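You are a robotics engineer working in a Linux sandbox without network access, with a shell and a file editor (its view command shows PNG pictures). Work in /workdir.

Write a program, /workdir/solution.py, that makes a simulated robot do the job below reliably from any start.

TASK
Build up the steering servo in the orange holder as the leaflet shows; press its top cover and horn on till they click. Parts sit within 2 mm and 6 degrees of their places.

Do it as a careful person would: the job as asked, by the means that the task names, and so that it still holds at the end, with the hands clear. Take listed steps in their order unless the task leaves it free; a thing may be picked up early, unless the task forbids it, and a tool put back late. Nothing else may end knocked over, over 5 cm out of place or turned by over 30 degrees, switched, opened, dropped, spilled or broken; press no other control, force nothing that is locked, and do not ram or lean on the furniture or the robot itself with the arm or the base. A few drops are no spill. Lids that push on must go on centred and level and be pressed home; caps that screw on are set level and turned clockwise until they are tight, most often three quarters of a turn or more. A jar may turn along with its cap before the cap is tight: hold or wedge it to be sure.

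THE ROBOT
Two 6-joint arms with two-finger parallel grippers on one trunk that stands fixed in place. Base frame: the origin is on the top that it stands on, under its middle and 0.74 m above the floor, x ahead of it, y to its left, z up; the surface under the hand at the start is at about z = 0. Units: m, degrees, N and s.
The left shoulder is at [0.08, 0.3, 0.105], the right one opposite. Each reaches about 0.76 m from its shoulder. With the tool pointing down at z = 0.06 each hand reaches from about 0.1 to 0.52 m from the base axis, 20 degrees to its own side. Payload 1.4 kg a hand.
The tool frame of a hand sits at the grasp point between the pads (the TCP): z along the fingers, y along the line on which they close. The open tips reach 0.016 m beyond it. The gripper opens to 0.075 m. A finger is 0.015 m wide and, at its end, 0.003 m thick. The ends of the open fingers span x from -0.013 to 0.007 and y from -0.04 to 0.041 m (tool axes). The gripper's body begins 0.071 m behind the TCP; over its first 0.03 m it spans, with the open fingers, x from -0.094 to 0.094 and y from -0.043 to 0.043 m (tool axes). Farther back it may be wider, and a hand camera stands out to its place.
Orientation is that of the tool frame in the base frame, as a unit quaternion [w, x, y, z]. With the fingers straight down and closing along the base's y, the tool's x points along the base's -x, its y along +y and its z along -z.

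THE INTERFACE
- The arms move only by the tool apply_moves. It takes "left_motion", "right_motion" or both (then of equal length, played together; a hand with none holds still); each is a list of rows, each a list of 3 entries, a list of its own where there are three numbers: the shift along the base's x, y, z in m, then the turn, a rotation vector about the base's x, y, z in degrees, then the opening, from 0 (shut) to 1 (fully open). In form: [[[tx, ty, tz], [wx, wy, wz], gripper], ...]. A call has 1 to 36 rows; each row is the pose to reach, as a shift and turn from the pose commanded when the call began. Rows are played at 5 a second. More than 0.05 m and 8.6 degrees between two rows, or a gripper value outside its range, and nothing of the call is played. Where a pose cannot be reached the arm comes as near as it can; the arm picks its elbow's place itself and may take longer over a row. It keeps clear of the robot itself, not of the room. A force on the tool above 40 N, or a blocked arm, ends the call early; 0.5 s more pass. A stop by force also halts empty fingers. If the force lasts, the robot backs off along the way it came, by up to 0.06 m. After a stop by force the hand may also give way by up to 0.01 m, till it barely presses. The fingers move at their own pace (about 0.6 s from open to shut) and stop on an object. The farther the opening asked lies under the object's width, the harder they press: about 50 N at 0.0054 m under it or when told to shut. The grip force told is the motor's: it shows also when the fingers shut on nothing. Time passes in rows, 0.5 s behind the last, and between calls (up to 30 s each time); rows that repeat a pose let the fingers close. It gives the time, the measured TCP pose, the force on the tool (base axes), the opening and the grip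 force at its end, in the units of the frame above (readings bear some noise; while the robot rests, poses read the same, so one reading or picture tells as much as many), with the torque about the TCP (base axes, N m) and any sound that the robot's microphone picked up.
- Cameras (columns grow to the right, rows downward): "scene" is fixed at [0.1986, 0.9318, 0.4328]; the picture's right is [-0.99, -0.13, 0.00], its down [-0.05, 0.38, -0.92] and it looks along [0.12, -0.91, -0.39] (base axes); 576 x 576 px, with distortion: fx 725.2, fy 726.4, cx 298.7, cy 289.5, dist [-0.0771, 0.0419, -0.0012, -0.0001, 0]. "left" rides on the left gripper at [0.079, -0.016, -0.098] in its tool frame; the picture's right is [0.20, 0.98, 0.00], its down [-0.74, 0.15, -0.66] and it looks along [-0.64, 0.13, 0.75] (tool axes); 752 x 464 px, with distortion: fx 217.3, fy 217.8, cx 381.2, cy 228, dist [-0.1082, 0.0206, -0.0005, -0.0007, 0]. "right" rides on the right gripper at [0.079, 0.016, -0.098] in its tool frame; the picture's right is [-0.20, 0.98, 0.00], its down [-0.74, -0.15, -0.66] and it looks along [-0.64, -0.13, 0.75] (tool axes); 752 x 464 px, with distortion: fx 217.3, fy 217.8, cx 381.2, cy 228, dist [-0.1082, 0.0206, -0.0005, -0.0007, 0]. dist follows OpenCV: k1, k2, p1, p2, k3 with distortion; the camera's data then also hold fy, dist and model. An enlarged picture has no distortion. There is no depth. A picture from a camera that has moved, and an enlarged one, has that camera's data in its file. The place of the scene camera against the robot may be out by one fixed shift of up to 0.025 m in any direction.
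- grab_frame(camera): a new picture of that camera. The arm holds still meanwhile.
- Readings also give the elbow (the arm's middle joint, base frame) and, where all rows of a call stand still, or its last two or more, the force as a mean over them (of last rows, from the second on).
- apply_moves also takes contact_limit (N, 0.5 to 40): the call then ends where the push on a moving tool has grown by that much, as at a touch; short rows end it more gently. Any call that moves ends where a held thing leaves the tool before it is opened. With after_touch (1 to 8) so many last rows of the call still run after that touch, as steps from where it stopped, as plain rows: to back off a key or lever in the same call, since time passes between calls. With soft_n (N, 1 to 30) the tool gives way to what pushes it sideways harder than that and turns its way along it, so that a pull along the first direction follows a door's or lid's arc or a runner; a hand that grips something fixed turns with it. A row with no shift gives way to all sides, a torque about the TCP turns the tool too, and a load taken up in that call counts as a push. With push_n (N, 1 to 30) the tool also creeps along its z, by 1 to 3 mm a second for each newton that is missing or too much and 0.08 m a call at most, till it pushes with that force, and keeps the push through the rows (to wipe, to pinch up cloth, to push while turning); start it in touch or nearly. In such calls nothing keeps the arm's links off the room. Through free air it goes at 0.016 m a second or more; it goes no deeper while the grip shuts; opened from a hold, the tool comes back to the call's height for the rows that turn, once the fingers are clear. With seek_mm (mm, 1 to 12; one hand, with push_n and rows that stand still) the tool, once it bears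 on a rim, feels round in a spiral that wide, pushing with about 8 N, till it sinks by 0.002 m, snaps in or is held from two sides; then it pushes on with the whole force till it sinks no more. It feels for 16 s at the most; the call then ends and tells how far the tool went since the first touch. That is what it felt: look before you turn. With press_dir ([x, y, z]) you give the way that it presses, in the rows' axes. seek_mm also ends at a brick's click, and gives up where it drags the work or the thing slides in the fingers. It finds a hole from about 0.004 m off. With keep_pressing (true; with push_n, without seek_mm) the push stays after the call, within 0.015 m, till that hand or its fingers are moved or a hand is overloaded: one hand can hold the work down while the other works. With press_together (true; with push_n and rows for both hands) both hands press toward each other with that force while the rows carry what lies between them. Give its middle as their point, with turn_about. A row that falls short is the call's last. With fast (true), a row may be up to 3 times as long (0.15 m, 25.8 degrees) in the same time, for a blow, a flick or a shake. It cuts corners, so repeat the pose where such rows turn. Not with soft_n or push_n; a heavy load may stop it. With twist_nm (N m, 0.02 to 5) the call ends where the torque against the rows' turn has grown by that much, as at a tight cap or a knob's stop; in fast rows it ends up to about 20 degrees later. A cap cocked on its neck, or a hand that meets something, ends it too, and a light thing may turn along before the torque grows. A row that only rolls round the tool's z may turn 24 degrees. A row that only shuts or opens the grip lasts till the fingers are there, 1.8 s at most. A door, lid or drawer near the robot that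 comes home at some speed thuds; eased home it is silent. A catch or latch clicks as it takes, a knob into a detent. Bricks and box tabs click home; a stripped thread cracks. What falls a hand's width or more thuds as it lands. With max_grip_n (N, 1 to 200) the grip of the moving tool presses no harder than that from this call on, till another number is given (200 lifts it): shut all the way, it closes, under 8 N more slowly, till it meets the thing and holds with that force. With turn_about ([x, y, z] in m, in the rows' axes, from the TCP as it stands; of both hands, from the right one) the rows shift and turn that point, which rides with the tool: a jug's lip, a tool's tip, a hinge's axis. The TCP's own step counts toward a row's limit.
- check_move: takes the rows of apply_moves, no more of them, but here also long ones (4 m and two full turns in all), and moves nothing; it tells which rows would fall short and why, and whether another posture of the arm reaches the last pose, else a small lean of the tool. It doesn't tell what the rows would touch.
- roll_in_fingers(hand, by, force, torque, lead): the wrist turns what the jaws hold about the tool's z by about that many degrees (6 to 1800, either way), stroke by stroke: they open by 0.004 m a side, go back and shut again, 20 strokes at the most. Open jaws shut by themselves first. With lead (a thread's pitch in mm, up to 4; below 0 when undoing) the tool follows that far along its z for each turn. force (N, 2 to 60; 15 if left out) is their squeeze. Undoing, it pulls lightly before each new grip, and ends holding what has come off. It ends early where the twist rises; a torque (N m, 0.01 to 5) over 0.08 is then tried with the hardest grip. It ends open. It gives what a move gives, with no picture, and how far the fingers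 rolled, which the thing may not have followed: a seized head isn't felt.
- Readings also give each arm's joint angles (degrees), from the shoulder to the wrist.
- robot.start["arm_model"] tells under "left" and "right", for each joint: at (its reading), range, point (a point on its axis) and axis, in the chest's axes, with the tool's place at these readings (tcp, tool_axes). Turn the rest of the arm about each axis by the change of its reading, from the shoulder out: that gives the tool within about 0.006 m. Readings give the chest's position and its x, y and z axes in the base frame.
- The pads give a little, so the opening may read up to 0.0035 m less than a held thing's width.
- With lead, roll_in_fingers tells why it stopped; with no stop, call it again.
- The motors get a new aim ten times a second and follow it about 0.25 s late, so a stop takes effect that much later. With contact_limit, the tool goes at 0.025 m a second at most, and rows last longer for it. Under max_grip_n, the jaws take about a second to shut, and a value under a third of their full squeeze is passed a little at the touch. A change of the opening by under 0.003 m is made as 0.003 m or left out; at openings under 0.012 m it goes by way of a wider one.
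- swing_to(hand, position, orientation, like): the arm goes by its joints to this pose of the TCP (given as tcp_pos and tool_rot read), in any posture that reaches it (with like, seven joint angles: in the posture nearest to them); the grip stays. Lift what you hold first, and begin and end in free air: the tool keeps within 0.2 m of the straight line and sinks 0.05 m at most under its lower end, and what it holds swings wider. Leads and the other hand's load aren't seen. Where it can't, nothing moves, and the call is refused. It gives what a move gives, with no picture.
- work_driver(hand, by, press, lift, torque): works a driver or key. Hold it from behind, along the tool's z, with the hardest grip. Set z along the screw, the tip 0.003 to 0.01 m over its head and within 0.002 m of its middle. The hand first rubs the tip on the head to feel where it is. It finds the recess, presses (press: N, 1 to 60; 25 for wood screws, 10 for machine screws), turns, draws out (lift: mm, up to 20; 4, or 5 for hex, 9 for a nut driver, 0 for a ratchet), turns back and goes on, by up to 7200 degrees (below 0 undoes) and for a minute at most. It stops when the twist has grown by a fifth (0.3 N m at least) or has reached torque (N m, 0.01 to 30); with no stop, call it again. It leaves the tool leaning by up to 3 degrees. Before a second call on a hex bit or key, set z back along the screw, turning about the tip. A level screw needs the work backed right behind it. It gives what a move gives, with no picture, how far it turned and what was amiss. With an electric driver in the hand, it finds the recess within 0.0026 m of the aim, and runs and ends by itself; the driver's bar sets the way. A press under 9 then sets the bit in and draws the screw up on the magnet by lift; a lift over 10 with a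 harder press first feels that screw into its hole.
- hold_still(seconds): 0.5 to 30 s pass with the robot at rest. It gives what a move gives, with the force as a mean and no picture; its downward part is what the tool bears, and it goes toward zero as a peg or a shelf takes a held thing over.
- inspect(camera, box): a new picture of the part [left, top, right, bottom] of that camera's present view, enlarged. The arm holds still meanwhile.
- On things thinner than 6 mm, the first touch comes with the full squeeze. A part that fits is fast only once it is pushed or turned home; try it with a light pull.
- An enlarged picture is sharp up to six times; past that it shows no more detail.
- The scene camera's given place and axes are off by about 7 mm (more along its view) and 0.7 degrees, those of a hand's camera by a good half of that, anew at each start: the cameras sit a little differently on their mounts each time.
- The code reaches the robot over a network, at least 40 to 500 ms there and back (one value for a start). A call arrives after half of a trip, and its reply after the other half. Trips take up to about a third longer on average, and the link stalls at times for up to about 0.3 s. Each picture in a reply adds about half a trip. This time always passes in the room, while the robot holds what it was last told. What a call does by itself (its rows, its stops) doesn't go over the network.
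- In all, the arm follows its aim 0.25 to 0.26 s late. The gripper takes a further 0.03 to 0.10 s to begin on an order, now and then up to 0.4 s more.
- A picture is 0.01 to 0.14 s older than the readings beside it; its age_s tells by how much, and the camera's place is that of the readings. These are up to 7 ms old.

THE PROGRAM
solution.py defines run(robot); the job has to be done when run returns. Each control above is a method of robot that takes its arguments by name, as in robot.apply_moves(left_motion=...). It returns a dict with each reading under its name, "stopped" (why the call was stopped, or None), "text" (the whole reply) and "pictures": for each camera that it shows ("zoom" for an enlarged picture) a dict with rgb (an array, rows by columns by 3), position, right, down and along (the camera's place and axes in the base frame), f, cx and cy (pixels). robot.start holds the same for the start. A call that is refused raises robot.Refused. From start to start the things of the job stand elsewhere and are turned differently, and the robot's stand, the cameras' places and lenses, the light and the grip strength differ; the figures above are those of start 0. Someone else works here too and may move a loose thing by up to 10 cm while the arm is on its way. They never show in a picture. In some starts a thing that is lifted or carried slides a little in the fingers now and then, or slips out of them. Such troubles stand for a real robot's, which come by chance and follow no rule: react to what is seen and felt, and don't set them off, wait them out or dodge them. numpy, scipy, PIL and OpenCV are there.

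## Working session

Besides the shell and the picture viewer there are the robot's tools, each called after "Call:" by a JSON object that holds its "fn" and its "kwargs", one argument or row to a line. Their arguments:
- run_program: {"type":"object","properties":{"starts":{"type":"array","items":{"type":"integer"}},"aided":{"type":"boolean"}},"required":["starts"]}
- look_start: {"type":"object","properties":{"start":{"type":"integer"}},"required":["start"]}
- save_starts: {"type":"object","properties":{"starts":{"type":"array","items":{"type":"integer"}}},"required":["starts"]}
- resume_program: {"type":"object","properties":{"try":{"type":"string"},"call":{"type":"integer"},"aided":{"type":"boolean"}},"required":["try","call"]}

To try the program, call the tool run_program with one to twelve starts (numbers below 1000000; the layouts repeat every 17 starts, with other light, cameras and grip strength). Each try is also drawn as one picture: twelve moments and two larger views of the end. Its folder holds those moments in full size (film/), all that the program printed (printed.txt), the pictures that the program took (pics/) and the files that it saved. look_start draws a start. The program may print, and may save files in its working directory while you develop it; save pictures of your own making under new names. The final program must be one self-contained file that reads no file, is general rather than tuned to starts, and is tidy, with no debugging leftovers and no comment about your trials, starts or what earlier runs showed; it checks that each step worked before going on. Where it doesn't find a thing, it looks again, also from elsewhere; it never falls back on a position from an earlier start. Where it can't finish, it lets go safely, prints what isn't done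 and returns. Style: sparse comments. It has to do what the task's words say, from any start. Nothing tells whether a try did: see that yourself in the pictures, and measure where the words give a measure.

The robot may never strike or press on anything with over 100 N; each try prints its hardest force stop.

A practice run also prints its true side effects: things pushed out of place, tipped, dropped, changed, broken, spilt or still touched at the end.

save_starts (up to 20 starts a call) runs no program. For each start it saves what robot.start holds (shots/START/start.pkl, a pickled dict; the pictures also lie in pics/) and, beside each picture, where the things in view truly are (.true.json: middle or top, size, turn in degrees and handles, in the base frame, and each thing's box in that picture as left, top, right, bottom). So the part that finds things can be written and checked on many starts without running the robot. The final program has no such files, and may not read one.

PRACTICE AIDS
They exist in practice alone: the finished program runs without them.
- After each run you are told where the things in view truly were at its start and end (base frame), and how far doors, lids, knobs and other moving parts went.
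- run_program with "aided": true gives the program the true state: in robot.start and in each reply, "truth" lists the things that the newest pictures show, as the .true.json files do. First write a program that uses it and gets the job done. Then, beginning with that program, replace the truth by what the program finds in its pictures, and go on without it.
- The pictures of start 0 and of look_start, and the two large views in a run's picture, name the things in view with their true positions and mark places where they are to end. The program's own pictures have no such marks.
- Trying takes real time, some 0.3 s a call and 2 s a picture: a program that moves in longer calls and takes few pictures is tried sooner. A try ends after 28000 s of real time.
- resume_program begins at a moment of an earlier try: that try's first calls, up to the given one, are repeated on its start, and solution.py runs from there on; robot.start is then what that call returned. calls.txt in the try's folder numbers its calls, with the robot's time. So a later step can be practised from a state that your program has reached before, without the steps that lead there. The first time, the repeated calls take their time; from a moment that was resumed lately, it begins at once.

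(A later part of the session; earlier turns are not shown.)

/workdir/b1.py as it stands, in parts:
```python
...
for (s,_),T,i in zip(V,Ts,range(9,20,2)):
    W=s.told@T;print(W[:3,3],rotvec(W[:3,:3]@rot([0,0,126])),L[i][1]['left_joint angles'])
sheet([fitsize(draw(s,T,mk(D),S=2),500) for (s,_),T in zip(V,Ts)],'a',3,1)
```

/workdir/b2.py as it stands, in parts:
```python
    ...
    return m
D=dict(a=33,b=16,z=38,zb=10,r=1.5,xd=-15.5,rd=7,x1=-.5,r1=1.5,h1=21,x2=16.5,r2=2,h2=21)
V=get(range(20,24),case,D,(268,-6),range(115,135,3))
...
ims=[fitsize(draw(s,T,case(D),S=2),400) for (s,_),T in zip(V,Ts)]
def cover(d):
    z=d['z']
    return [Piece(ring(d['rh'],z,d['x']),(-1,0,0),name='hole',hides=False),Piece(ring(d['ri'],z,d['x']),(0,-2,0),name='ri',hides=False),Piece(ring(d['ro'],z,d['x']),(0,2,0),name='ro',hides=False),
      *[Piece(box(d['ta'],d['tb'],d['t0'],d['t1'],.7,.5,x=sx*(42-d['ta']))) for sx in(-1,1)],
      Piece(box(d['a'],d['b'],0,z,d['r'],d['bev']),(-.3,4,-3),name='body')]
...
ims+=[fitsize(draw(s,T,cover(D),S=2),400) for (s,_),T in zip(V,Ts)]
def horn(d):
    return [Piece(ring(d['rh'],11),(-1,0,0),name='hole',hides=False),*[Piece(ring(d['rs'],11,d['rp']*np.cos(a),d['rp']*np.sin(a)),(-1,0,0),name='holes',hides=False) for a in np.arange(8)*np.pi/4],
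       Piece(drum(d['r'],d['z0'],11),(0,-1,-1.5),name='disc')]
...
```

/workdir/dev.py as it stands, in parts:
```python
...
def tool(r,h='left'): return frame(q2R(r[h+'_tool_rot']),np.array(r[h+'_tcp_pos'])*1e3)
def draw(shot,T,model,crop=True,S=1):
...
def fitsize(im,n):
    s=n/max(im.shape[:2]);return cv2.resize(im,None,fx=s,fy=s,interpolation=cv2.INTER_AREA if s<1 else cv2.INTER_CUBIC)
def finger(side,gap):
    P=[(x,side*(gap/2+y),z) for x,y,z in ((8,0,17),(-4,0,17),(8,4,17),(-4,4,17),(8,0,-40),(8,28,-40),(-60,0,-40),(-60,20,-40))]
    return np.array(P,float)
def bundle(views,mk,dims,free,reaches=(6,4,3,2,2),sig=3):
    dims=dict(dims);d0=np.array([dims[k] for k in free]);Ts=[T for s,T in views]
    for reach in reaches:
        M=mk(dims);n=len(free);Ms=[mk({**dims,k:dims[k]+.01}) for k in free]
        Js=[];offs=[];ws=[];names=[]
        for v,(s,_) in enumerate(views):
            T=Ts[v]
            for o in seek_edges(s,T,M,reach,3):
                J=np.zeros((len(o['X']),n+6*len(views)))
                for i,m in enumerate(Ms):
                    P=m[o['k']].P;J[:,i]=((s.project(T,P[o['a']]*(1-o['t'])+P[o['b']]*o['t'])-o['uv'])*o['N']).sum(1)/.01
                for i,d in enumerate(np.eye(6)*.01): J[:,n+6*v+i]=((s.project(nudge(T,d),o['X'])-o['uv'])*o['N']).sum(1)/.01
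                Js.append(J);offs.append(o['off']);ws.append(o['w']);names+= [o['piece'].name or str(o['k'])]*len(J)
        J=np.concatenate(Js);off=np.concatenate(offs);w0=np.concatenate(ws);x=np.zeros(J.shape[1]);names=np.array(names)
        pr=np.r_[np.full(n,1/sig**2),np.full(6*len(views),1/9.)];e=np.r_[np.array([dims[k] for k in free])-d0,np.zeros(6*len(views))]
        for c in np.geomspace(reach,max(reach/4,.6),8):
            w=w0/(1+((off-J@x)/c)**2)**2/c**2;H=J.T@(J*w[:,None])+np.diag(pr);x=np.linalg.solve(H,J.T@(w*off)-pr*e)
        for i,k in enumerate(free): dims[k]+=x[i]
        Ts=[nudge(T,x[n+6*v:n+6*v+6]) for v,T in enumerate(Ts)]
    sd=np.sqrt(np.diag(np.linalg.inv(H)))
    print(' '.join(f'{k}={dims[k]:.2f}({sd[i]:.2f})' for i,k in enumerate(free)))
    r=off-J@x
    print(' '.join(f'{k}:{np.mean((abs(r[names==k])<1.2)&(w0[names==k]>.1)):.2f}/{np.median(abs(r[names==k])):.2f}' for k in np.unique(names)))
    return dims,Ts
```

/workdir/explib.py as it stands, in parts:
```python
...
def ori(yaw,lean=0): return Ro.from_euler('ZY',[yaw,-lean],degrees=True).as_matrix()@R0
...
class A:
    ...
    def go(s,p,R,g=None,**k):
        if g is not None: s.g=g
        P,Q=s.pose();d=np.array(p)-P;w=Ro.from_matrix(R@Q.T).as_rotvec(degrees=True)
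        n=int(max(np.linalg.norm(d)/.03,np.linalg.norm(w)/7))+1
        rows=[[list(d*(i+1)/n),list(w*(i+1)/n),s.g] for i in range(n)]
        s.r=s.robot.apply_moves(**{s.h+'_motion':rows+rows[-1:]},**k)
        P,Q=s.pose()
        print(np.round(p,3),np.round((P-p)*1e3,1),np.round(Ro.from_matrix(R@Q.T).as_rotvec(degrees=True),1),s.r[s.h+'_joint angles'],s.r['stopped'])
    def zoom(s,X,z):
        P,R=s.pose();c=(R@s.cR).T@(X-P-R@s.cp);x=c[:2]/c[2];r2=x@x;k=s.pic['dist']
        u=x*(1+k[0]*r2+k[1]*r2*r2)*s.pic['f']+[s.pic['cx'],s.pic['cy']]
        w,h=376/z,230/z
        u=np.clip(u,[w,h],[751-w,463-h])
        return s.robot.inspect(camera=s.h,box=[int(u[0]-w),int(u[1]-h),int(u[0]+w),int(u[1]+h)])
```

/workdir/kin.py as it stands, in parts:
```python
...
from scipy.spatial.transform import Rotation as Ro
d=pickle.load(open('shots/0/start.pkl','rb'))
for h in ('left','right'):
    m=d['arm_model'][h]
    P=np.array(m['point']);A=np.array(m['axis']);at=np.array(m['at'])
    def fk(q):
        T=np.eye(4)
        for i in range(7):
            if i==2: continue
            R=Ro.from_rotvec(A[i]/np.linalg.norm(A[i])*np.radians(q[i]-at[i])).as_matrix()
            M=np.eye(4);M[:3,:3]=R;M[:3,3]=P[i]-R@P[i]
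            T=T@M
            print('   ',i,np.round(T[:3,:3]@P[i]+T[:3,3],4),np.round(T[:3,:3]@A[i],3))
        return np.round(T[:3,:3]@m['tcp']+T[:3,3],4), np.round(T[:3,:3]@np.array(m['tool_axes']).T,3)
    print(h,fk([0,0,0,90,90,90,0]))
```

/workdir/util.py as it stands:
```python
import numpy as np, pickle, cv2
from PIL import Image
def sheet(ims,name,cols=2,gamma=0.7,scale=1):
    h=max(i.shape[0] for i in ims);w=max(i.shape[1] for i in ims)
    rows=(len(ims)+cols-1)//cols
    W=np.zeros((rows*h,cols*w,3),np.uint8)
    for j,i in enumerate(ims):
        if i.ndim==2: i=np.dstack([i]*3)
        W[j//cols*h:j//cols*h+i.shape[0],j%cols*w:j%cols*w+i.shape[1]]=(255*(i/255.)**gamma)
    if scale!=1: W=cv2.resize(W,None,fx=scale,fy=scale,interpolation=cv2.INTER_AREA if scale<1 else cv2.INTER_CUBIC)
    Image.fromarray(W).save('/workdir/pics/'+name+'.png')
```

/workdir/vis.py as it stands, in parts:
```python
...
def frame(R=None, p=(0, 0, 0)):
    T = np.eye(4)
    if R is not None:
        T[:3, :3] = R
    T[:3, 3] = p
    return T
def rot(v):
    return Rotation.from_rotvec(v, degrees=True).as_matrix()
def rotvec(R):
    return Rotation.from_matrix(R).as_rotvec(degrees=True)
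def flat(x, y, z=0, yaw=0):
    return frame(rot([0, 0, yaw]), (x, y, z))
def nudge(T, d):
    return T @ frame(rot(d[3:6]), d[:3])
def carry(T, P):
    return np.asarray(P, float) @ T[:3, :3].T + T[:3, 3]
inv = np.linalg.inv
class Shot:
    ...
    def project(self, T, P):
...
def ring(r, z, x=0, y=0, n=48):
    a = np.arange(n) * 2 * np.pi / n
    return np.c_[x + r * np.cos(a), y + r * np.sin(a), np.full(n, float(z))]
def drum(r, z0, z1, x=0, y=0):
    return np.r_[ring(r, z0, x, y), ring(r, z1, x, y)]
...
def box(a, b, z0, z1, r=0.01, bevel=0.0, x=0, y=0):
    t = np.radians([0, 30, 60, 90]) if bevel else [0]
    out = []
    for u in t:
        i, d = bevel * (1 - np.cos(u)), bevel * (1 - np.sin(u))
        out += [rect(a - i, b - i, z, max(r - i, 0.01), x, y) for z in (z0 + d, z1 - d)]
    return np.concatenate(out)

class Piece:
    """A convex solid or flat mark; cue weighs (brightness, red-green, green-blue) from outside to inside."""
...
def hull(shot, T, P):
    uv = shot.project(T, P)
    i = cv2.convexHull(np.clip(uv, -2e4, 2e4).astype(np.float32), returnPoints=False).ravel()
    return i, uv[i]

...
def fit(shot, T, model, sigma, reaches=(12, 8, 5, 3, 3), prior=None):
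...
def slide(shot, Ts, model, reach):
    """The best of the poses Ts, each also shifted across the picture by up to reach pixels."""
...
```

View /workdir/pics/a.png

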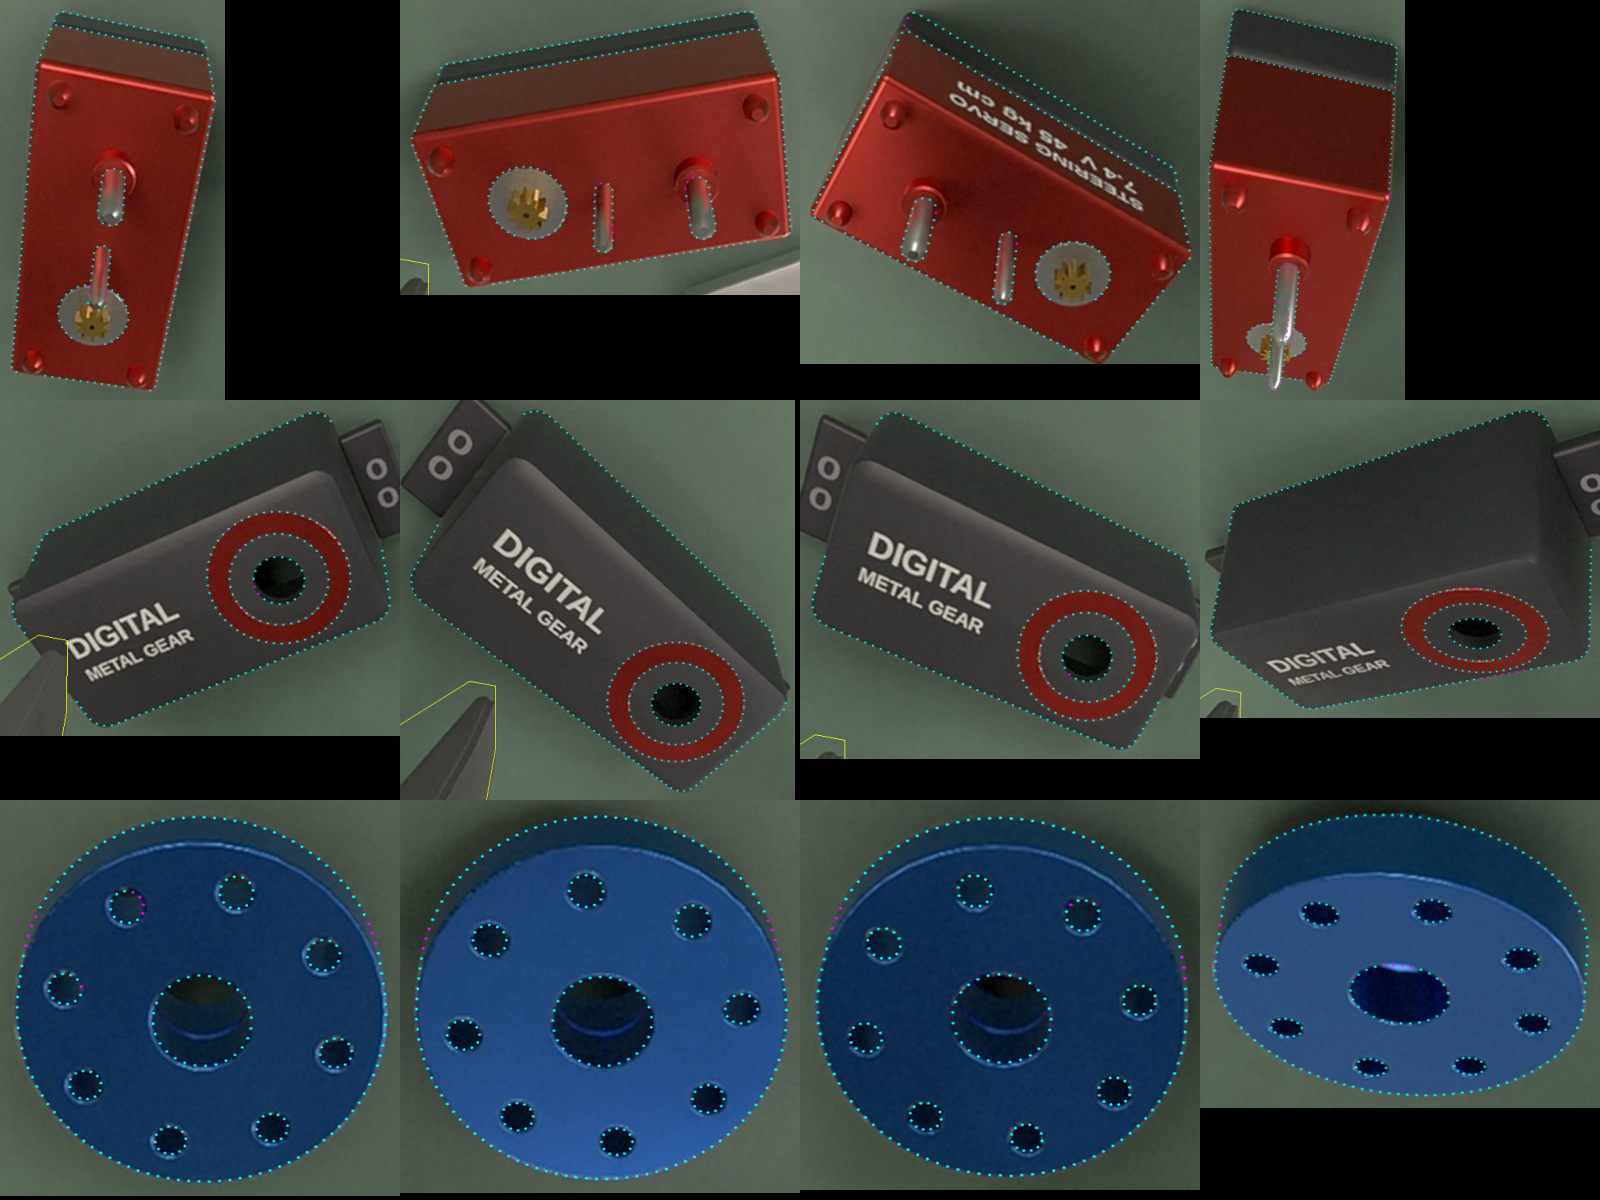

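```bash
cd /workdir; cat > b3.py <<'E'
from dev import *
L=pickle.load(open('runs/005_start0/exp2.pkl','rb'))
ERR=frame(rot([-1,-3,0]))
def shot(i):
    s=Shot(L[i][2]);Tt=tool(L[i][1]);s.hidden=[hull(s,inv(s.told)@Tt,finger(k,75)+[-1,-3,0])[1] for k in(-1,1)];return s
def block(d):
    x,y=d['x'],d['y']
    return [Piece(drum(11,20,24,x,-y),(1,0,0),name='white',teeth=1.8),Piece(drum(11.3,20,24,-x,-y),(0,1,1.5),name='brass',teeth=1.8),Piece(np.r_[drum(11.3,20,24,-x,y),ring(5.5,30,-x,y)],(-1,0,0),name='black',teeth=1.8),
      Piece(drum(7.8,21,23,x,y),(0,-2,0),name='seal'),Piece(ring(6.8,25,0,y),(0,-2,-2),name='bearing'),Piece(np.r_[drum(11,20,24,0,-y),ring(4,47,0,-y)]),
      Piece(box(d['a'],d['b'],d['z0'],d['z'],1.5,1.),(.3,3,-1.5),name='plate')]
D=dict(x=52,y=26,a=80,b=50,z=12,z0=9)
V=[]
for i in (33,41,49,57):
    s=shot(i);Ts=[inv(s.told)@flat(406,302-5,z+8,0)@ERR@flat(0,0,0,y) for y in range(-132,-114,3) for z in (-8,0,8)]
    sc,T=slide(s,Ts,block(D),60);T,q,_=fit(s,T,block(D),[20,20,20,3,3,10],(16,10,7,5,3));print(i,round(sc,2),round(q,2),end='; ');V.append((s,T))
D,Ts=bundle(V,block,D,['a','b','z','z0'])
ims=[fitsize(draw(s,T,block(D),S=2),400) for (s,_),T in zip(V,Ts)]
for (s,_),T in zip(V,Ts): W=s.told@T;print(W[:3,3],rotvec(W[:3,:3]@rot([0,0,123])))
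def gear(cue,hc):
    def mk(d):
        return [Piece(ring(d['rh'],d['h']),hc,name='hole',hides=False),Piece(drum(d['rp'],d['t'],d['h'])),Piece(drum(d['r'],0,d['t']),cue,teeth=1.8,name='disc')]
    return mk
def out(d): return [Piece(ring(d['rh'],d['h']),(-1,0,0),name='hole',hides=False),Piece(drum(4,d['t'],d['h'])),Piece(drum(d['r'],0,d['t']),(-1,0,0),teeth=1.8,name='disc')]
def bear(d): return [Piece(ring(d['ri'],5),(0,2,2),name='ri',hides=False),Piece(ring(d['ro'],5),(0,-2,-2),name='ro',hides=False),Piece(ring(d['r'],5),(1,0,0),either=True,name='r')]
def seal(d): return [Piece(ring(d['ri'],d['zi']),(0,2,0),name='ri',hides=False),Piece(drum(d['r'],d['z0'],d['z1']),(0,-2,0),name='r')]
P=[(gear((1,0,1),(-1,0,0)),dict(rh=1.7,h=9,t=4,rp=5,r=11),(52,-26),['rh','h','t']),(gear((0,1,1.5),(-1,0,0)),dict(rh=2.2,h=9.3,t=4,rp=5.3,r=11.3),(-52,-26),['rh','h','t']),
(gear((-1,0,0),(-1,0,0)),dict(rh=1.7,h=10,t=4,rp=5.7,r=11.5),(-52,26),['rh','h','t']),(out,dict(rh=1.2,h=27,t=4.8,r=11),(0,-26),['rh','t']),(bear,dict(ri=5.3,ro=6.8,r=8),(0,26),['ri','ro']),(seal,dict(ri=4.3,zi=3,r=8,z0=1,z1=2.5),(52,26),['ri','zi','z0'])]
for k,(mk,D,xy,free) in enumerate(P):
    W=[]
    for (s0,_),T0,i in zip(V,Ts,(34,42,50,58)):
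        s=shot(i+k);T=T0@flat(*xy,20);sc,T=slide(s,[T],mk(D),20)
        if T is None: continue
        T,q,_=fit(s,T,mk(D),[3,3,3,.2,.2,.2],(10,7,5,3));print(round(q,2),(inv(T0)@T)[:3,3],end='; ');W.append((s,T))
    print();D,T2=bundle(W,mk,D,free)
    ims+=[fitsize(draw(s,T,mk(D),S=2),260) for (s,_),T in zip(W,T2)]
sheet(ims[:4],'b',4,1);sheet(ims[4:],'a',8,1,.8)
E
python3 b3.py
```

```text
33 0.61 0.87; 41 0.56 0.9; 49 0.8 0.9; 57 0.62 0.6; a=79.33(0.05) b=49.38(0.03) z=12.49(0.06) z0=2.81(0.07)
bearing:0.99/0.32 black:0.73/0.59 brass:0.58/0.95 plate:1.00/0.07 seal:0.94/0.51 white:0.47/1.36
[411.2  298.36   0.2 ] [-1.35 -3.26  1.  ]
[416.08 301.53   2.14] [-1.04 -3.33  0.96]
[407.13 297.88   0.96] [-1.62 -2.81  0.78]
[408.19 300.25   8.93] [-1.38 -2.97 -0.14]
0.93 [ 51.59 -27.64  33.64]; 0.46 [ 52.64 -24.95  25.45]; 0.28 [ 51.22 -26.2   19.91]; 0.74 [ 49.2  -31.66  26.48]; 
rh=1.57(0.01) h=8.07(0.03) t=3.51(0.07)
disc:0.77/0.18 hole:0.86/0.11
0.33 [-51.46 -24.89  22.05]; 0.35 [-51.83 -25.03  20.81]; 0.3 [-51.14 -26.57  23.84]; 0.41 [-48.71 -28.4   23.18]; 
rh=1.97(0.01) h=8.46(0.03) t=3.49(0.08)
disc:0.81/0.26 hole:0.76/0.37
0.47 [-51.5   24.9   21.73]; 0.35 [-51.32  26.22  19.28]; 0.42 [-52.24  25.77  21.59]; 0.53 [-51.31  24.04  21.32]; 
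rh=1.49(0.02) h=9.78(0.05) t=3.67(0.10)
disc:0.82/0.20 hole:0.61/0.29
0.41 [ -0.07 -26.5   21.3 ]; 0.37 [  1.12 -22.42  17.38]; 0.47 [  0.81 -26.24  21.36]; 0.5 [  0.98 -25.85  21.34]; 
rh=1.08(0.02) t=5.58(0.14)
disc:0.46/1.08 hole:0.50/0.55
0.92 [-0.63 26.79 18.17]; 0.9 [-0.93 25.73 17.49]; 0.86 [ 0.39 26.86 18.29]; 0.99 [-0.13 27.48 19.25]; 
ri=5.27(0.01) ro=6.79(0.01)
r:0.85/0.25 ri:1.00/0.18 ro:0.93/0.29
0.8 [51.45 27.11 18.02]; 0.89 [51.26 25.72 18.12]; 0.85 [52.88 27.27 17.97]; 0.53 [51.51 26.34 20.55]; 
ri=4.11(0.01) zi=3.56(0.09) z0=1.16(0.12)
r:0.99/0.08 ri:0.59/0.92
```

View /workdir/pics/a.png

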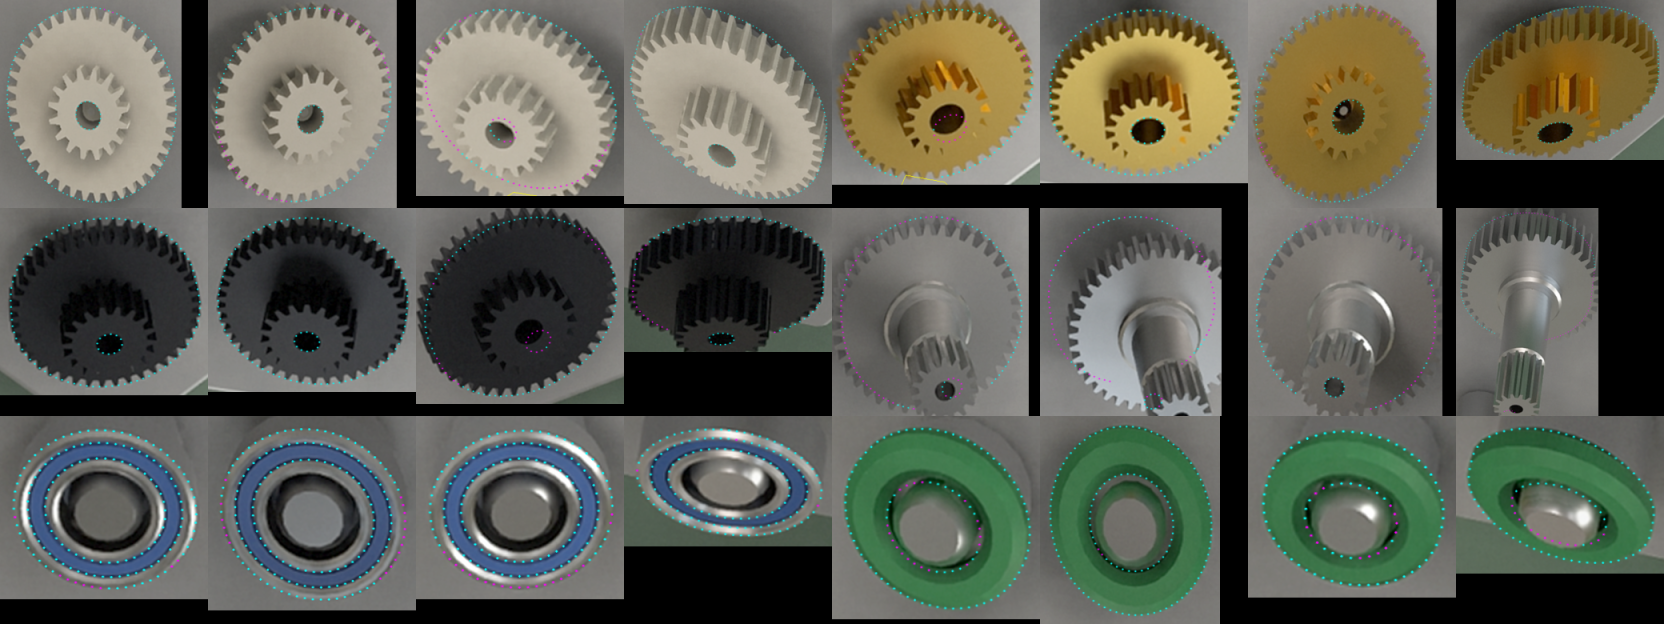

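```bash
cd /workdir; cat > b4.py <<'E'
exec(open('b3.py').read().split("def gear(")[0].replace("['a','b','z','z0']","['z','z0','x','y']").replace("Piece(drum(11,20,24,x,-y),(1,0,0),name='white',teeth=1.8),Piece(drum(11.3,20,24,-x,-y),(0,1,1.5),name='brass',teeth=1.8),","Piece(drum(11,20,24,x,-y)),Piece(drum(11.3,20,24,-x,-y),(0,1,1.5),name='brass',teeth=1.8),"))
pickle.dump(Ts,open('blockT.pkl','wb'))
ims=[]
for k,xy,h,t,vs in ((0,(52,-26),9,3.8,(0,1)),(1,(-52,-26),9.2,3.8,(2,1)),(2,(-52,26),10,4,(0,1)),(3,(0,-26),27,5,(2,1))):
  for v in vs:
    s=shot((34,42,50,58)[v]+k);T=Ts[v]@flat(*xy,20)
    for z,r0 in ((t,10.6),(h,4.6 if k<3 else 3.4)):
        best=(0,)
        a=np.arange(512)*2*np.pi/512
        for dx in np.arange(-2.5,2.6,.125):
          for dy in np.arange(-2.5,2.6,.125):
            P=np.stack([np.c_[dx+r*np.cos(a),dy+r*np.sin(a),a*0+z] for r in (r0-.3,r0,r0+.3)]);uv=s.project(T,P).astype(np.float32)
            F=np.abs(np.fft.rfft(cv2.remap(s.ch[...,0],uv[...,0],uv[...,1],cv2.INTER_LINEAR).mean(0)));lo=28 if r0>6 else 10;n=lo+F[lo:60].argmax()
            if F[n]>best[0]:best=(F[n],n,dx,dy)
        _,n,dx,dy=best;rs=np.arange(r0-2,r0+2,.05)
        P=np.stack([np.c_[dx+r*np.cos(a),dy+r*np.sin(a),a*0+z] for r in rs]);uv=s.project(T,P).astype(np.float32)
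        U=cv2.remap(s.ch[...,0],uv[...,0],uv[...,1],cv2.INTER_LINEAR);F=np.abs(np.fft.rfft(U,axis=1))[:,n];g=np.gradient(F)
        print(k,v,z,'n',n,dx,dy,'root %.2f tip %.2f'%(rs[g.argmax()],rs[g.argmin()]))
        if v==vs[0]: ims.append(cv2.resize(cv2.remap(s.rgb,uv[...,0],uv[...,1],cv2.INTER_CUBIC),(1400 if r0>6 else 700,80)))
sheet(ims,'a',1)
E
python3 b4.py
```

```text
33 0.66 0.96; 41 0.62 0.96; 49 0.78 0.91; 57 0.65 0.67; z=12.01(0.07) z0=2.41(0.09) x=51.88(0.04) y=25.92(0.05)
bearing:0.99/0.30 black:0.69/0.79 brass:0.51/1.17 plate:1.00/0.08 seal:0.97/0.13
[412.   298.35  -0.99] [-0.86 -2.94  1.01]
[416.41 302.22   0.54] [-0.49 -3.26  0.93]
[407.52 297.18  -0.1 ] [-1.21 -2.49  0.82]
[409.2  299.7    8.53] [-1.3  -2.92 -0.12]
0 0 3.8 n 36 -0.375 1.0 root 10.00 tip 11.25
0 0 9 n 16 -0.25 -0.125 root 4.35 tip 5.65
0 1 3.8 n 36 0.5 0.5 root 9.90 tip 11.65
0 1 9 n 15 0.125 0.0 root 4.00 tip 5.55
1 2 3.8 n 37 0.625 -2.125 root 9.95 tip 11.15
1 2 9.2 n 17 -2.5 2.25 root 3.80 tip 4.95
1 1 3.8 n 36 1.0 0.5 root 10.00 tip 11.40
1 1 9.2 n 15 0.125 -0.25 root 4.15 tip 5.35
2 0 4 n 36 -1.5 1.0 root 10.00 tip 11.95
2 0 10 n 15 0.375 -0.5 root 5.80 tip 5.20
2 1 4 n 36 0.75 -1.625 root 9.90 tip 11.15
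2 1 10 n 15 0.5 -0.875 root 4.05 tip 5.35
3 2 5 n 34 -1.5 -1.375 root 9.50 tip 11.00
3 2 27 n 13 -2.375 -2.375 root 2.90 tip 3.25
3 1 5 n 36 -0.25 0.625 root 10.05 tip 11.25
3 1 27 n 15 -0.375 -0.5 root 2.95 tip 3.80
```

View /workdir/pics/a.png

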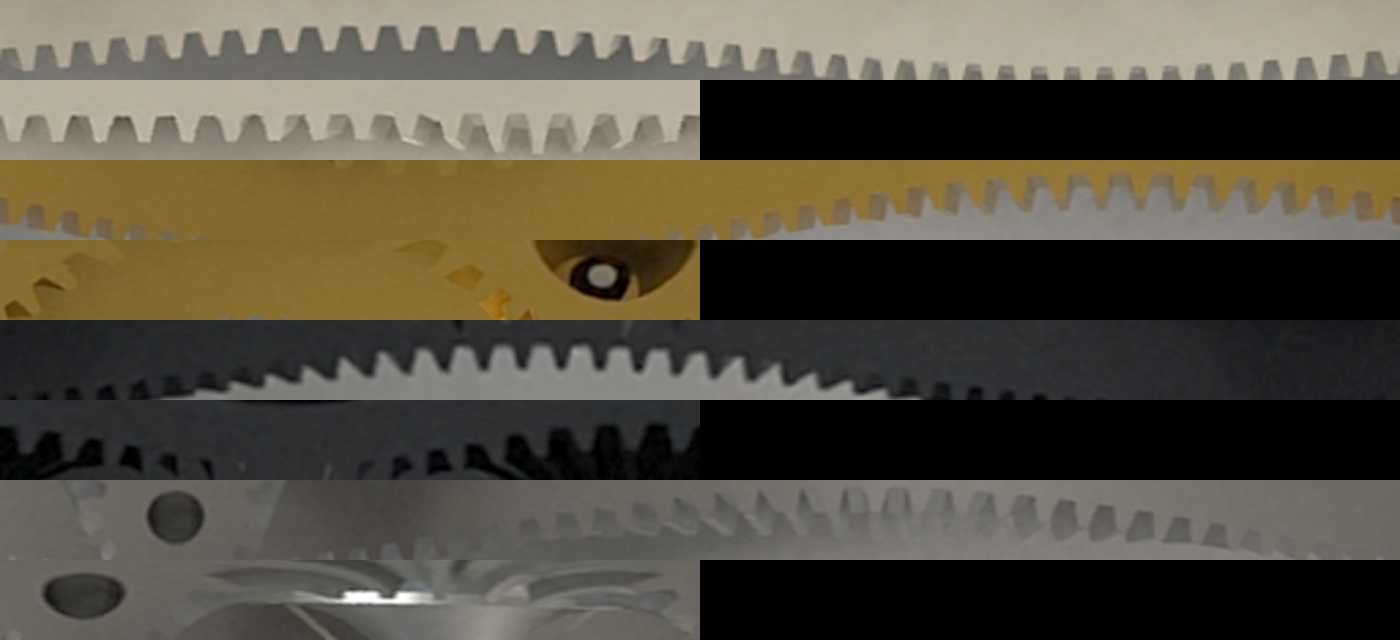

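```bash
cd /workdir; python3 - <<'E'
import re
s=open('dev.py').read()
s=s.replace("def bundle(views,mk,dims,free,reaches=(6,4,3,2,2),sig=3):","def bundle(views,mk,dims,free,reaches=(6,4,3,2,2),sig=3,share=None,rs=3):")
s=s.replace("        M=mk(dims);n=len(free);Ms=[mk({**dims,k:dims[k]+.01}) for k in free]\n","        n=len(free)\n")
s=s.replace("            T=Ts[v]\n","            T=Ts[v];M=mk({**dims,'v':v});Ms=[mk({**dims,'v':v,k:dims[k]+.01}) for k in free];v=v if share is None else share[v]\n")
s=s.replace("np.full(6*len(views),1/9.)]","np.tile([1/9.]*3+[1/rs**2]*3,len(views))]")
s=s.replace("Ts=[nudge(T,x[n+6*v:n+6*v+6]) for v,T in enumerate(Ts)]","Ts=[nudge(T,x[n+6*v:n+6*v+6]) for v,T in zip(share or range(len(Ts)),Ts)]")
open('dev.py','w').write(s)
E
cat > b5.py <<'E'
from dev import *
L=pickle.load(open('runs/007_start1/exp3.pkl','rb'))[4:10]
L0=pickle.load(open('runs/005_start0/exp2.pkl','rb'))
LL=L+[L0[i] for i in (1,3,5)]
gaps=[l[1]['left_opening']*1e3 for l in LL];print(gaps)
def fing(d,gap):
    out=[]
    for s in(-1,1):
        P=[(7,d['y0'],16),(7,d['y1'],16.3),(7,d['y2'],15.5),(d['xb'],d['y0'],16),(7,d['y3'],0),(7,d['y4'],0),(d['xc'],d['y3'],0)]
        out.append(Piece(np.array([(x,s*(gap/2+y),z) for x,y,z in P]),(-.5,3,-2),name='f'))
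    return [Piece(np.array([(x,y,z) for x in(-30,7.5) for y in(-60,60) for z in(1,-30)],float))]+out
D=dict(y0=0,y1=2,y2=3,y3=.5,y4=7,xb=-3,xc=-19)
def mk(d):
    m=fing(d,gaps[d['v']]);m[0]=Piece(np.array([(x,y,z) for x in(-30,7.5) for y in(-60,60) for z in(1,-30)],float)*[0,1,1]+[7,0,0]+np.array([[-40,0,0]]*4+[[0,0,0]]*4)*0);return m
V=[]
for g,idx in enumerate((range(6),range(6,9))):
    Tn=inv(Shot(LL[idx[0]][2]).told)@tool(LL[idx[0]][1]);print(inv(Tn)[:3,3])
    i=idx[-1];s=Shot(LL[i][2]);m=mk({**D,'v':i})
    sc,T=slide(s,[frame(None,[0,0,z])@Tn for z in range(-8,9,2)],m,90);T,q,_=fit(s,T,m,[9,9,9,.05,.05,.05],(16,10,7,5,3));print(sc,q,inv(T)[:3,3])
    V+=[(Shot(LL[i][2]),T) for i in idx]
D,Ts=bundle(V,mk,D,list(D),reaches=(25,16,10,6,4,3,3,2),share=[0]*6+[6]*3,rs=.1)
for i in(0,6):print(inv(Ts[i])[:3,3],rotvec(inv(Tn)[:3,:3]@Ts[i][:3,:3]))
sheet([fitsize(draw(s,T,mk({**D,'v':v}),S=2),400) for v,((s,_),T) in enumerate(zip(V,Ts))],'a',5,1,.8)
E
python3 b5.py
```

```text
[74.30000000000001, 74.30000000000001, 45.199999999999996, 45.199999999999996, 22.3, 22.3, 75.1, 45.1, 22.9]
[ 78.74 -16.66 -97.5 ]
0.4216748100394771 0.5625 [  82.78  -18.47 -101.73]
[ 78.51 -16.   -97.88]
0.3198550558261371 0.6666666666666666 [ 80.61 -13.03 -97.33]
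y0=0.06(0.01) y1=2.23(0.07) y2=3.00(0.02) y3=-0.05(0.02) y4=5.77(0.02) xb=-3.36(0.25) xc=-19.02(3.00)
f:0.92/0.23
[  81.78  -17.88 -100.59] [-0.22  0.07  0.19]
[ 80.09 -12.88 -97.23] [ 0.02 -0.05 -0.07]
```

View /workdir/pics/a.png

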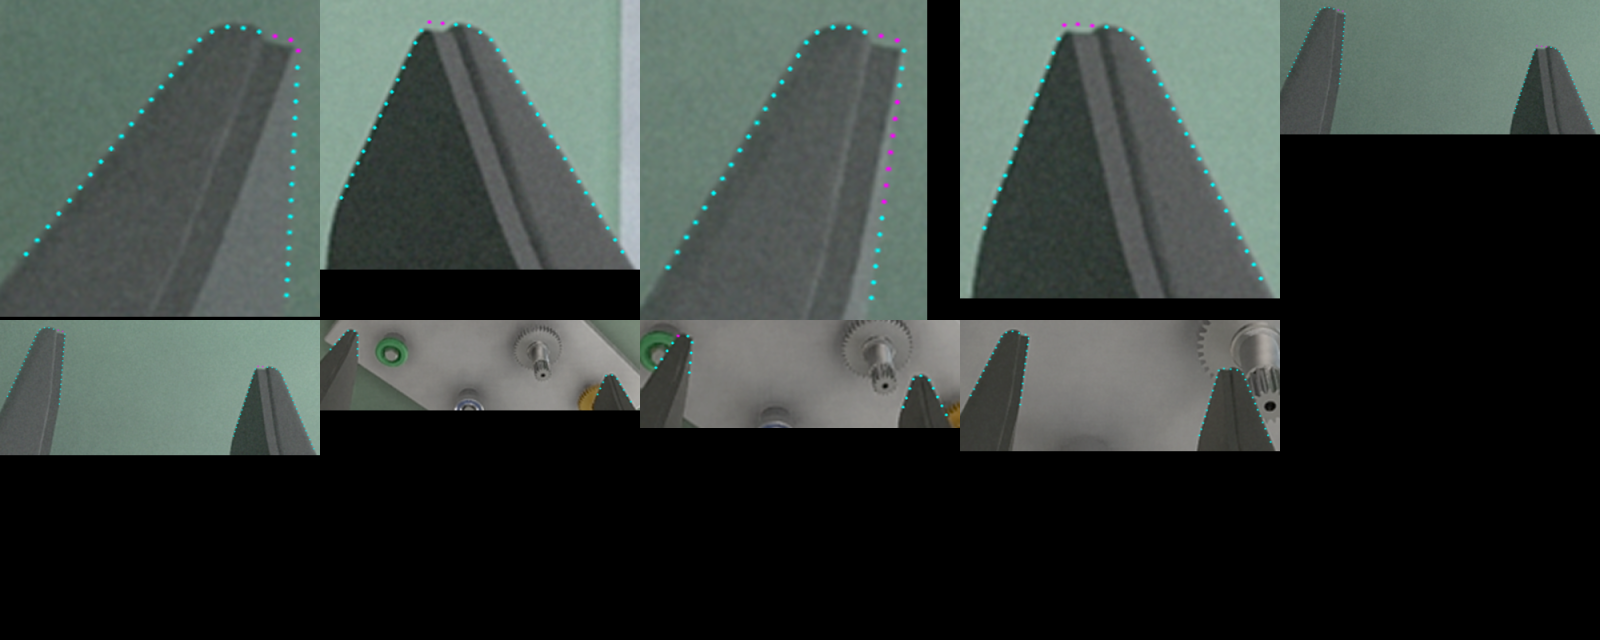

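```bash
cd /workdir; cat > b6.py <<'E'
from dev import *
import io,contextlib
obs=[]
with contextlib.redirect_stdout(io.StringIO()):
    g={};exec(open('b1.py').read(),g);obs+=[('holder',g['L'][i][1],T@flat(0,0,-3.6),s) for i,T,(s,_) in zip(range(9,20,2),g['Ts'],g['V'])]
    g={};exec(open('b4.py').read().split('\nims=[]')[0],g);obs+=[('block',g['L'][i][1],T,s) for i,T,(s,_) in zip((33,41,49,57),g['Ts'],g['V'])]
    src=open('b2.py').read()
    g={};exec(src.split('def cover')[0].replace("D=dict(a=33,","D=dict(a=32.84,"),g);obs+=[('case',g['L'][i][1],T,s) for i,T,(s,_) in zip(range(20,24),g['Ts'],g['V'])]
    g={};exec(src.split('def horn')[0],g);obs+=[('cover',g['L'][i][1],T@flat(0,0,1.5),s) for i,T,(s,_) in zip(range(24,28),g['Ts'],g['V'])]
pickle.dump([(n,r,T,s.told) for n,r,T,s in obs],open('obs.pkl','wb'))
E
python3 b6.py; cat > b7.py <<'E'
from dev import *
obs=pickle.load(open('obs.pkl','rb'))
m=pickle.load(open('shots/0/start.pkl','rb'))['arm_model']['left']
J=[0,1,3,4,5,6];P=np.array(m['point'])[J]*1e3+[0,0,105];A=np.array(m['axis'])[J];at=np.array(m['at'])[J]
T0=frame(np.array(m['tool_axes']).T,np.array(m['tcp'])*1e3+[0,0,105])
def fk(q):
    T=np.eye(4);o=[]
    for p,a,d in zip(P,A,q-at):
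        R=rot(a*d);o.append((carry(T,p),T[:3,:3]@a));T=T@frame(R,p-R@p)
    return T@T0,o
mount=np.mean([inv(tool(r))@told for n,r,T,told in obs],0);print(mount);mount[:3,3]=[80.1,-12.9,-97.2]
names=['holder','block','case','cover'];W0=np.array([[320,90,-134],[406,302,-123],[268,-6,123],[221,-107,56]],float)
def res(x,mode):
    out=[]
    for n,r,T,told in obs:
        q=np.array(r['left_joint angles'])[J];F,o=fk(q)
        c=[(o[1][0]+o[2][0])/2,(o[2][0]+o[3][0])/2,carry(F,[-40,0,-120])]
        tau=np.array([sum(np.cross(cc-p,[0,0,-mm])@a for k,(cc,mm) in enumerate(zip(c,(1.2,1.2,1.3))) if k+1>=min(i,3))/1e2 for i,(p,a) in enumerate(o)])
        dq=x[:6]+(x[6:12]*tau if mode else 0)
        Tt=fk(q+dq)[0]@inv(F)@tool(r)
        w=x[12:24].reshape(4,3)[names.index(n)]+W0[names.index(n)]
        E=inv(flat(w[0],w[1],x[27] if n=='holder' else 0,w[2]))@Tt@nudge(mount,np.r_[0,0,0,x[24:27]])@T;R=flat(0,0,0,w[2])[:3,:3]
        out+=list(R@E[:3,3])+list(R@rotvec(E[:3,:3])*3)
    return np.r_[out,x[:6]/5,x[6:12]/1,x[15:24]*2,x[24:27]*3]
for mode in(0,1):
    s=least_squares(res,np.zeros(28),args=(mode,));print(s.x);r=s.fun[:6*len(obs)].reshape(-1,6)/[1,1,1,3,3,3];print(r.std(0))
print(r)
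print([ (fk(np.array(r['left_joint angles'])[J])[0]-tool(r))[:3,3] for n,r,T,t in obs[::3]])
E
python3 b7.py
```

```text
[[  0.2   -0.74  -0.64  78.8 ]
 [  0.98   0.15   0.13 -15.99]
 [  0.    -0.66   0.75 -97.77]
 [  0.     0.     0.     1.  ]]
[-0.68  1.68 -1.61  3.12  1.52 -1.03  0.   -0.    0.    0.    0.    0.   -4.09 10.28 -0.22 -2.79  5.06  0.2  -1.62 -0.98  0.79 -2.25 -1.32  0.2  -0.18 -0.22  0.29  0.82]
[1.89 2.77 1.78 0.51 0.4  0.19]
[-0.69  2.2  -8.39  3.66  1.52 -1.25 -0.    0.    1.2  -0.34 -2.07  0.   -2.4   9.3  -0.43 -1.93  4.94 -0.03 -1.21 -1.39  0.6  -2.03 -1.62  0.02 -0.27 -0.22  0.29  1.72]
[1.38 2.75 0.67 0.51 0.38 0.2 ]
[[-0.93 -0.75 -1.28 -0.34 -0.26 -0.17]
 [ 0.92  1.37 -0.15  0.35 -0.03 -0.05]
 [-0.25 -2.    1.55 -0.37  0.09 -0.25]
 [ 1.23  1.31 -0.7   0.37 -0.37  0.19]
 [-0.59 -0.88  0.19 -0.61  0.28 -0.1 ]
 [-0.38  0.95  0.38  0.07 -0.06  0.37]
 [-2.48  5.8  -0.99  0.69  0.13  0.12]
 [-1.64  5.99 -0.81  0.89  0.17  0.02]
 [-1.18  3.63  0.23  0.39  0.48 -0.2 ]
 [-2.41  4.32 -0.04 -0.02  0.21  0.05]
 [-2.58 -0.98  0.57 -0.66  0.04 -0.21]
 [-0.05 -1.09  0.61 -0.64  0.04 -0.04]
 [-1.96 -3.17  0.26 -0.82 -0.5   0.11]
 [-0.26 -0.3   0.48  0.68  0.67  0.4 ]
 [-3.77 -0.23 -0.64 -0.17  0.7  -0.17]
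 [-1.37 -1.53  0.25 -0.45  0.81  0.06]
 [-3.39 -1.19 -0.47 -0.47  0.9  -0.19]
 [ 0.4  -3.52 -0.2  -0.36  0.26  0.31]]
[array([-0.04,  0.25,  0.25]), array([-0.16,  0.12,  0.11]), array([0.37, 0.08, 0.28]), array([-0.2 ,  0.11, -0.11]), array([-0.23, -0.13,  0.19]), array([-0.24, -0.08, -0.  ])]
```

```bash
cd /workdir; sed -i 's/Tt=fk(q+dq)\[0\]@inv(F)@tool(r)/Tt=frame(None,x[28:31])@fk(q+dq)[0]@inv(F)@tool(r)@frame(None,x[31:34]);Tt=frame(None,[60,300,0])@frame(rot([*x[34:36],0]))@frame(None,[-60,-300,0])@Tt/; s/x\[24:27\]\*3\]/x[24:27]*3,x[28:34]\/10,x[34:36]\/1]/; s/np.zeros(28)/np.zeros(36)/' b7.py; python3 b7.py | tail -n +5
```

```text
[ 0.35  0.8   1.59  1.83  1.16 -0.92 -0.    0.    0.   -0.    0.   -0.   -1.92  9.15 -0.84 -0.09  0.13 -0.36  0.18  0.03  0.23 -0.14 -0.16 -0.35 -0.13 -0.    0.01  0.31
 16.12 -2.    0.71 -0.35 -0.1  -2.34 -0.16 -1.13]
[0.71 0.42 0.4  0.3  0.35 0.12]
[ 0.36  1.18  2.46  1.52  1.08 -0.87 -0.   -0.04 -0.13  0.13  1.09 -0.   -2.13  9.31 -0.8  -0.05  0.15 -0.31  0.14  0.06  0.27 -0.13 -0.2  -0.32 -0.12  0.01  0.02  0.07
 16.33 -1.74  2.8  -0.19 -0.1  -1.41 -0.15 -1.22]
[0.7  0.41 0.45 0.28 0.33 0.11]
[[-0.94 -0.61 -0.24 -0.13 -0.21 -0.06]
 [-0.39  0.31 -0.37  0.34 -0.05  0.04]
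 [-0.05 -0.1   0.53 -0.04  0.04 -0.15]
 [ 0.82  0.1  -0.4   0.02 -0.38  0.15]
 [ 0.11  0.19  0.1  -0.25  0.16 -0.07]
 [ 0.45  0.11  0.4  -0.26 -0.2   0.1 ]
 [-0.3   0.71  0.41  0.11  0.05  0.12]
 [ 0.35 -0.17 -0.02  0.23 -0.02  0.02]
 [ 0.09 -0.22  0.11 -0.05  0.41 -0.2 ]
 [-0.34  0.26 -0.25 -0.42 -0.02 -0.07]
 [-0.81  0.12  0.61 -0.11 -0.21 -0.14]
 [ 0.54  0.   -0.29 -0.28 -0.22  0.01]
 [-0.05 -0.58 -1.32 -0.25 -0.84  0.17]
 [ 0.88  0.69 -0.28  0.57  0.41  0.08]
 [-1.2  -0.26  0.39  0.55  0.34 -0.13]
 [ 0.59 -0.08  0.45  0.13  0.35  0.13]
 [-1.2  -0.86  0.17  0.17  0.53 -0.14]
 [ 1.29  0.41  0.   -0.27 -0.02 -0.01]]
[array([-0.04,  0.25,  0.25]), array([-0.16,  0.12,  0.11]), array([0.37, 0.08, 0.28]), array([-0.2 ,  0.11, -0.11]), array([-0.23, -0.13,  0.19]), array([-0.24, -0.08, -0.  ])]
```

```bash
cd /workdir; cat >> b7.py <<'E'
print('raw')
x=s.x
for n,r,T,told in obs:
    w=x[12:24].reshape(4,3)[names.index(n)]+W0[names.index(n)]
    Tt=flat(w[0],w[1],0,w[2])@inv(T)@inv(mount);Tr=tool(r)
    print(n,Tr[:3,3].round(0),Tt[:3,3]-Tr[:3,3],rotvec(Tt[:3,:3]@Tr[:3,:3].T),np.array(r['left_joint angles'])[J].round(0))
E
python3 b7.py | sed -n '/raw/,$p'
```

```text
raw
holder [326. 120.  71.] [4.25 9.16 1.28] [ 3.24  1.8  -1.19] [34. 21. 91. 67. 90. -2.]
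holder [325. 120.  72.] [ 0.8   8.02 -1.84] [ 2.58  2.14 -1.29] [ 27.  13. 102.  64.  90.  77.]
holder [326. 119.  73.] [ 3.87  9.35 -1.  ] [ 3.4   1.3  -1.08] [ 42.  13. 102.  64.  90. -78.]
holder [325. 120.  72.] [ 1.43  9.21 -2.24] [ 3.35  2.07 -1.14] [ 34.   8. 108.  52.  98.  33.]
holder [327. 119.  72.] [ 2.19  8.64 -2.4 ] [ 3.39  1.29 -0.91] [ 34.   9. 106.  54.  79. -45.]
holder [326. 119.  71.] [ 1.92  9.   -7.96] [ 3.7   1.72 -0.53] [ 34.  -9. 130.  24.  89.  -2.]
block [406. 302.  87.] [ 0.32 -0.44  1.52] [ 0.84  2.85 -1.39] [-0. 27. 80. 73. 90. -0.]
block [407. 302.  91.] [-1.46 -0.8   0.09] [ 0.39  3.14 -1.3 ] [-6. 22. 86. 72. 90. 54.]
block [406. 300.  89.] [-0.18  1.05  0.95] [ 1.29  2.41 -1.05] [  6.  20.  89.  71.  90. -64.]
block [406. 302.  93.] [-0.33 -2.11 -7.21] [ 1.17  2.87 -0.27] [ -8.  -4. 122.  30.  65. -34.]
case [269.  -6.  93.] [ 9.13 10.33 -0.81] [ 3.97  0.39 -1.11] [56. 33. 69. 78. 90.  0.]
case [268.  -6.  96.] [ 5.61 10.74 -2.41] [ 4.16  0.81 -1.25] [50. 25. 80. 74. 90. 64.]
case [268.  -5.  94.] [10.1  10.93  0.03] [ 4.2   0.75 -1.42] [ 62.  26.  80.  74.  90. -64.]
case [269.  -7.  99.] [ 5.45 12.43 -8.9 ] [ 3.59 -0.45 -0.49] [ 56.   0. 115.  30.  90.   0.]
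cover [ 225. -104.   93.] [11.44 11.47 -2.56] [ 3.51 -1.1  -1.02] [68. 49. 41. 86. 90.  0.]
cover [ 219. -101.   74.] [ 8.4  12.29 -4.01] [ 3.98 -0.76 -1.38] [63. 44. 56. 82. 89. 64.]
cover [ 222. -105.  102.] [10.01 11.96 -3.57] [ 3.96 -1.06 -1.03] [64. 46. 46. 86. 90. 46.]
cover [ 219. -107.   77.] [  8.8   13.32 -10.33] [ 4.52 -1.03 -0.42] [ 69.  15. 103.  27.  90.   0.]
```

```bash
cd /workdir; cp explib.py solution.py; cat >> solution.py <<'E'
def run(robot):
    a=A(robot,'left');L=[];rng=np.random.default_rng(0)
    H=np.array([.313,.088,.01])
    a.go(H+[0,0,.11],ori(-120),.3);a.go(H+[0,0,.05],ori(-120))
    def mv(d,n,hold,tag,pic=False,**k):
        rows=[[list(np.array(d)*(i+1)/n/1e3),[0,0,0],.3] for i in range(n)]
        a.r=robot.apply_moves(left_motion=rows+rows[-1:]*hold,**k)
        z=a.zoom(H+[0,-.005,0],2.2)['pictures']['zoom'] if pic else None
        L.append((tag,np.array(d,float),{k:v for k,v in a.r.items() if k!='pictures'},z))
    for i in range(10):
        d=rng.normal(0,1.2,3);mv(d,1,1,'v',True);mv(-d,1,1,'v',True)
    for tag,n,hold,k in(('1+0',1,0,{}),('1+3',1,3,{}),('6+0',6,0,{}),('6+3',6,3,{}),('cl',3,1,dict(contact_limit=10))):
        for i in range(3):
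            for s in(-1,1):
                for j in range(4): mv([0,0,3*s],n,hold,tag,**k)
    for tag,st in(('tiny',.1),('tiny3',.3)):
        for s in(-1,1):
            for i in range(10): mv([st*s,0,0],1,0,tag)
    a.go([.3,.1,.1],ori(-120));a.go([.22,.15,.1],ori(-120),0);a.go([.22,.15,.03],ori(-120),0)
    for i in range(28):
        a.r=robot.apply_moves(left_motion=[[[0,0,-.001],[0,0,0],0]]*3);print(i,a.r['left_tcp_pos'],a.r['left_mean force'],a.r['stopped'])
        if a.r['left_mean force'][2]>22: break
    a.go([.22,.15,.03],ori(-120),0);a.go([.22,.15,.03],ori(-120),0)
    a.r=robot.apply_moves(left_motion=[[[0,0,-.002*i],[0,0,0],0] for i in range(1,14)],contact_limit=3);print(a.r['text'].split('right_tcp')[0],a.r['stopped'])
    a.r=robot.apply_moves(left_motion=[[[0,0,0],[0,0,0],0]]*6,push_n=8);print(a.r['text'].split('right_tcp')[0])
    a.r=robot.apply_moves(left_motion=[[[0,0,.01],[0,0,0],0]]*3);print(a.r['left_tcp_pos'])
    pickle.dump(L,open('exp4.pkl','wb'))
E
```

```text
(no output)
```

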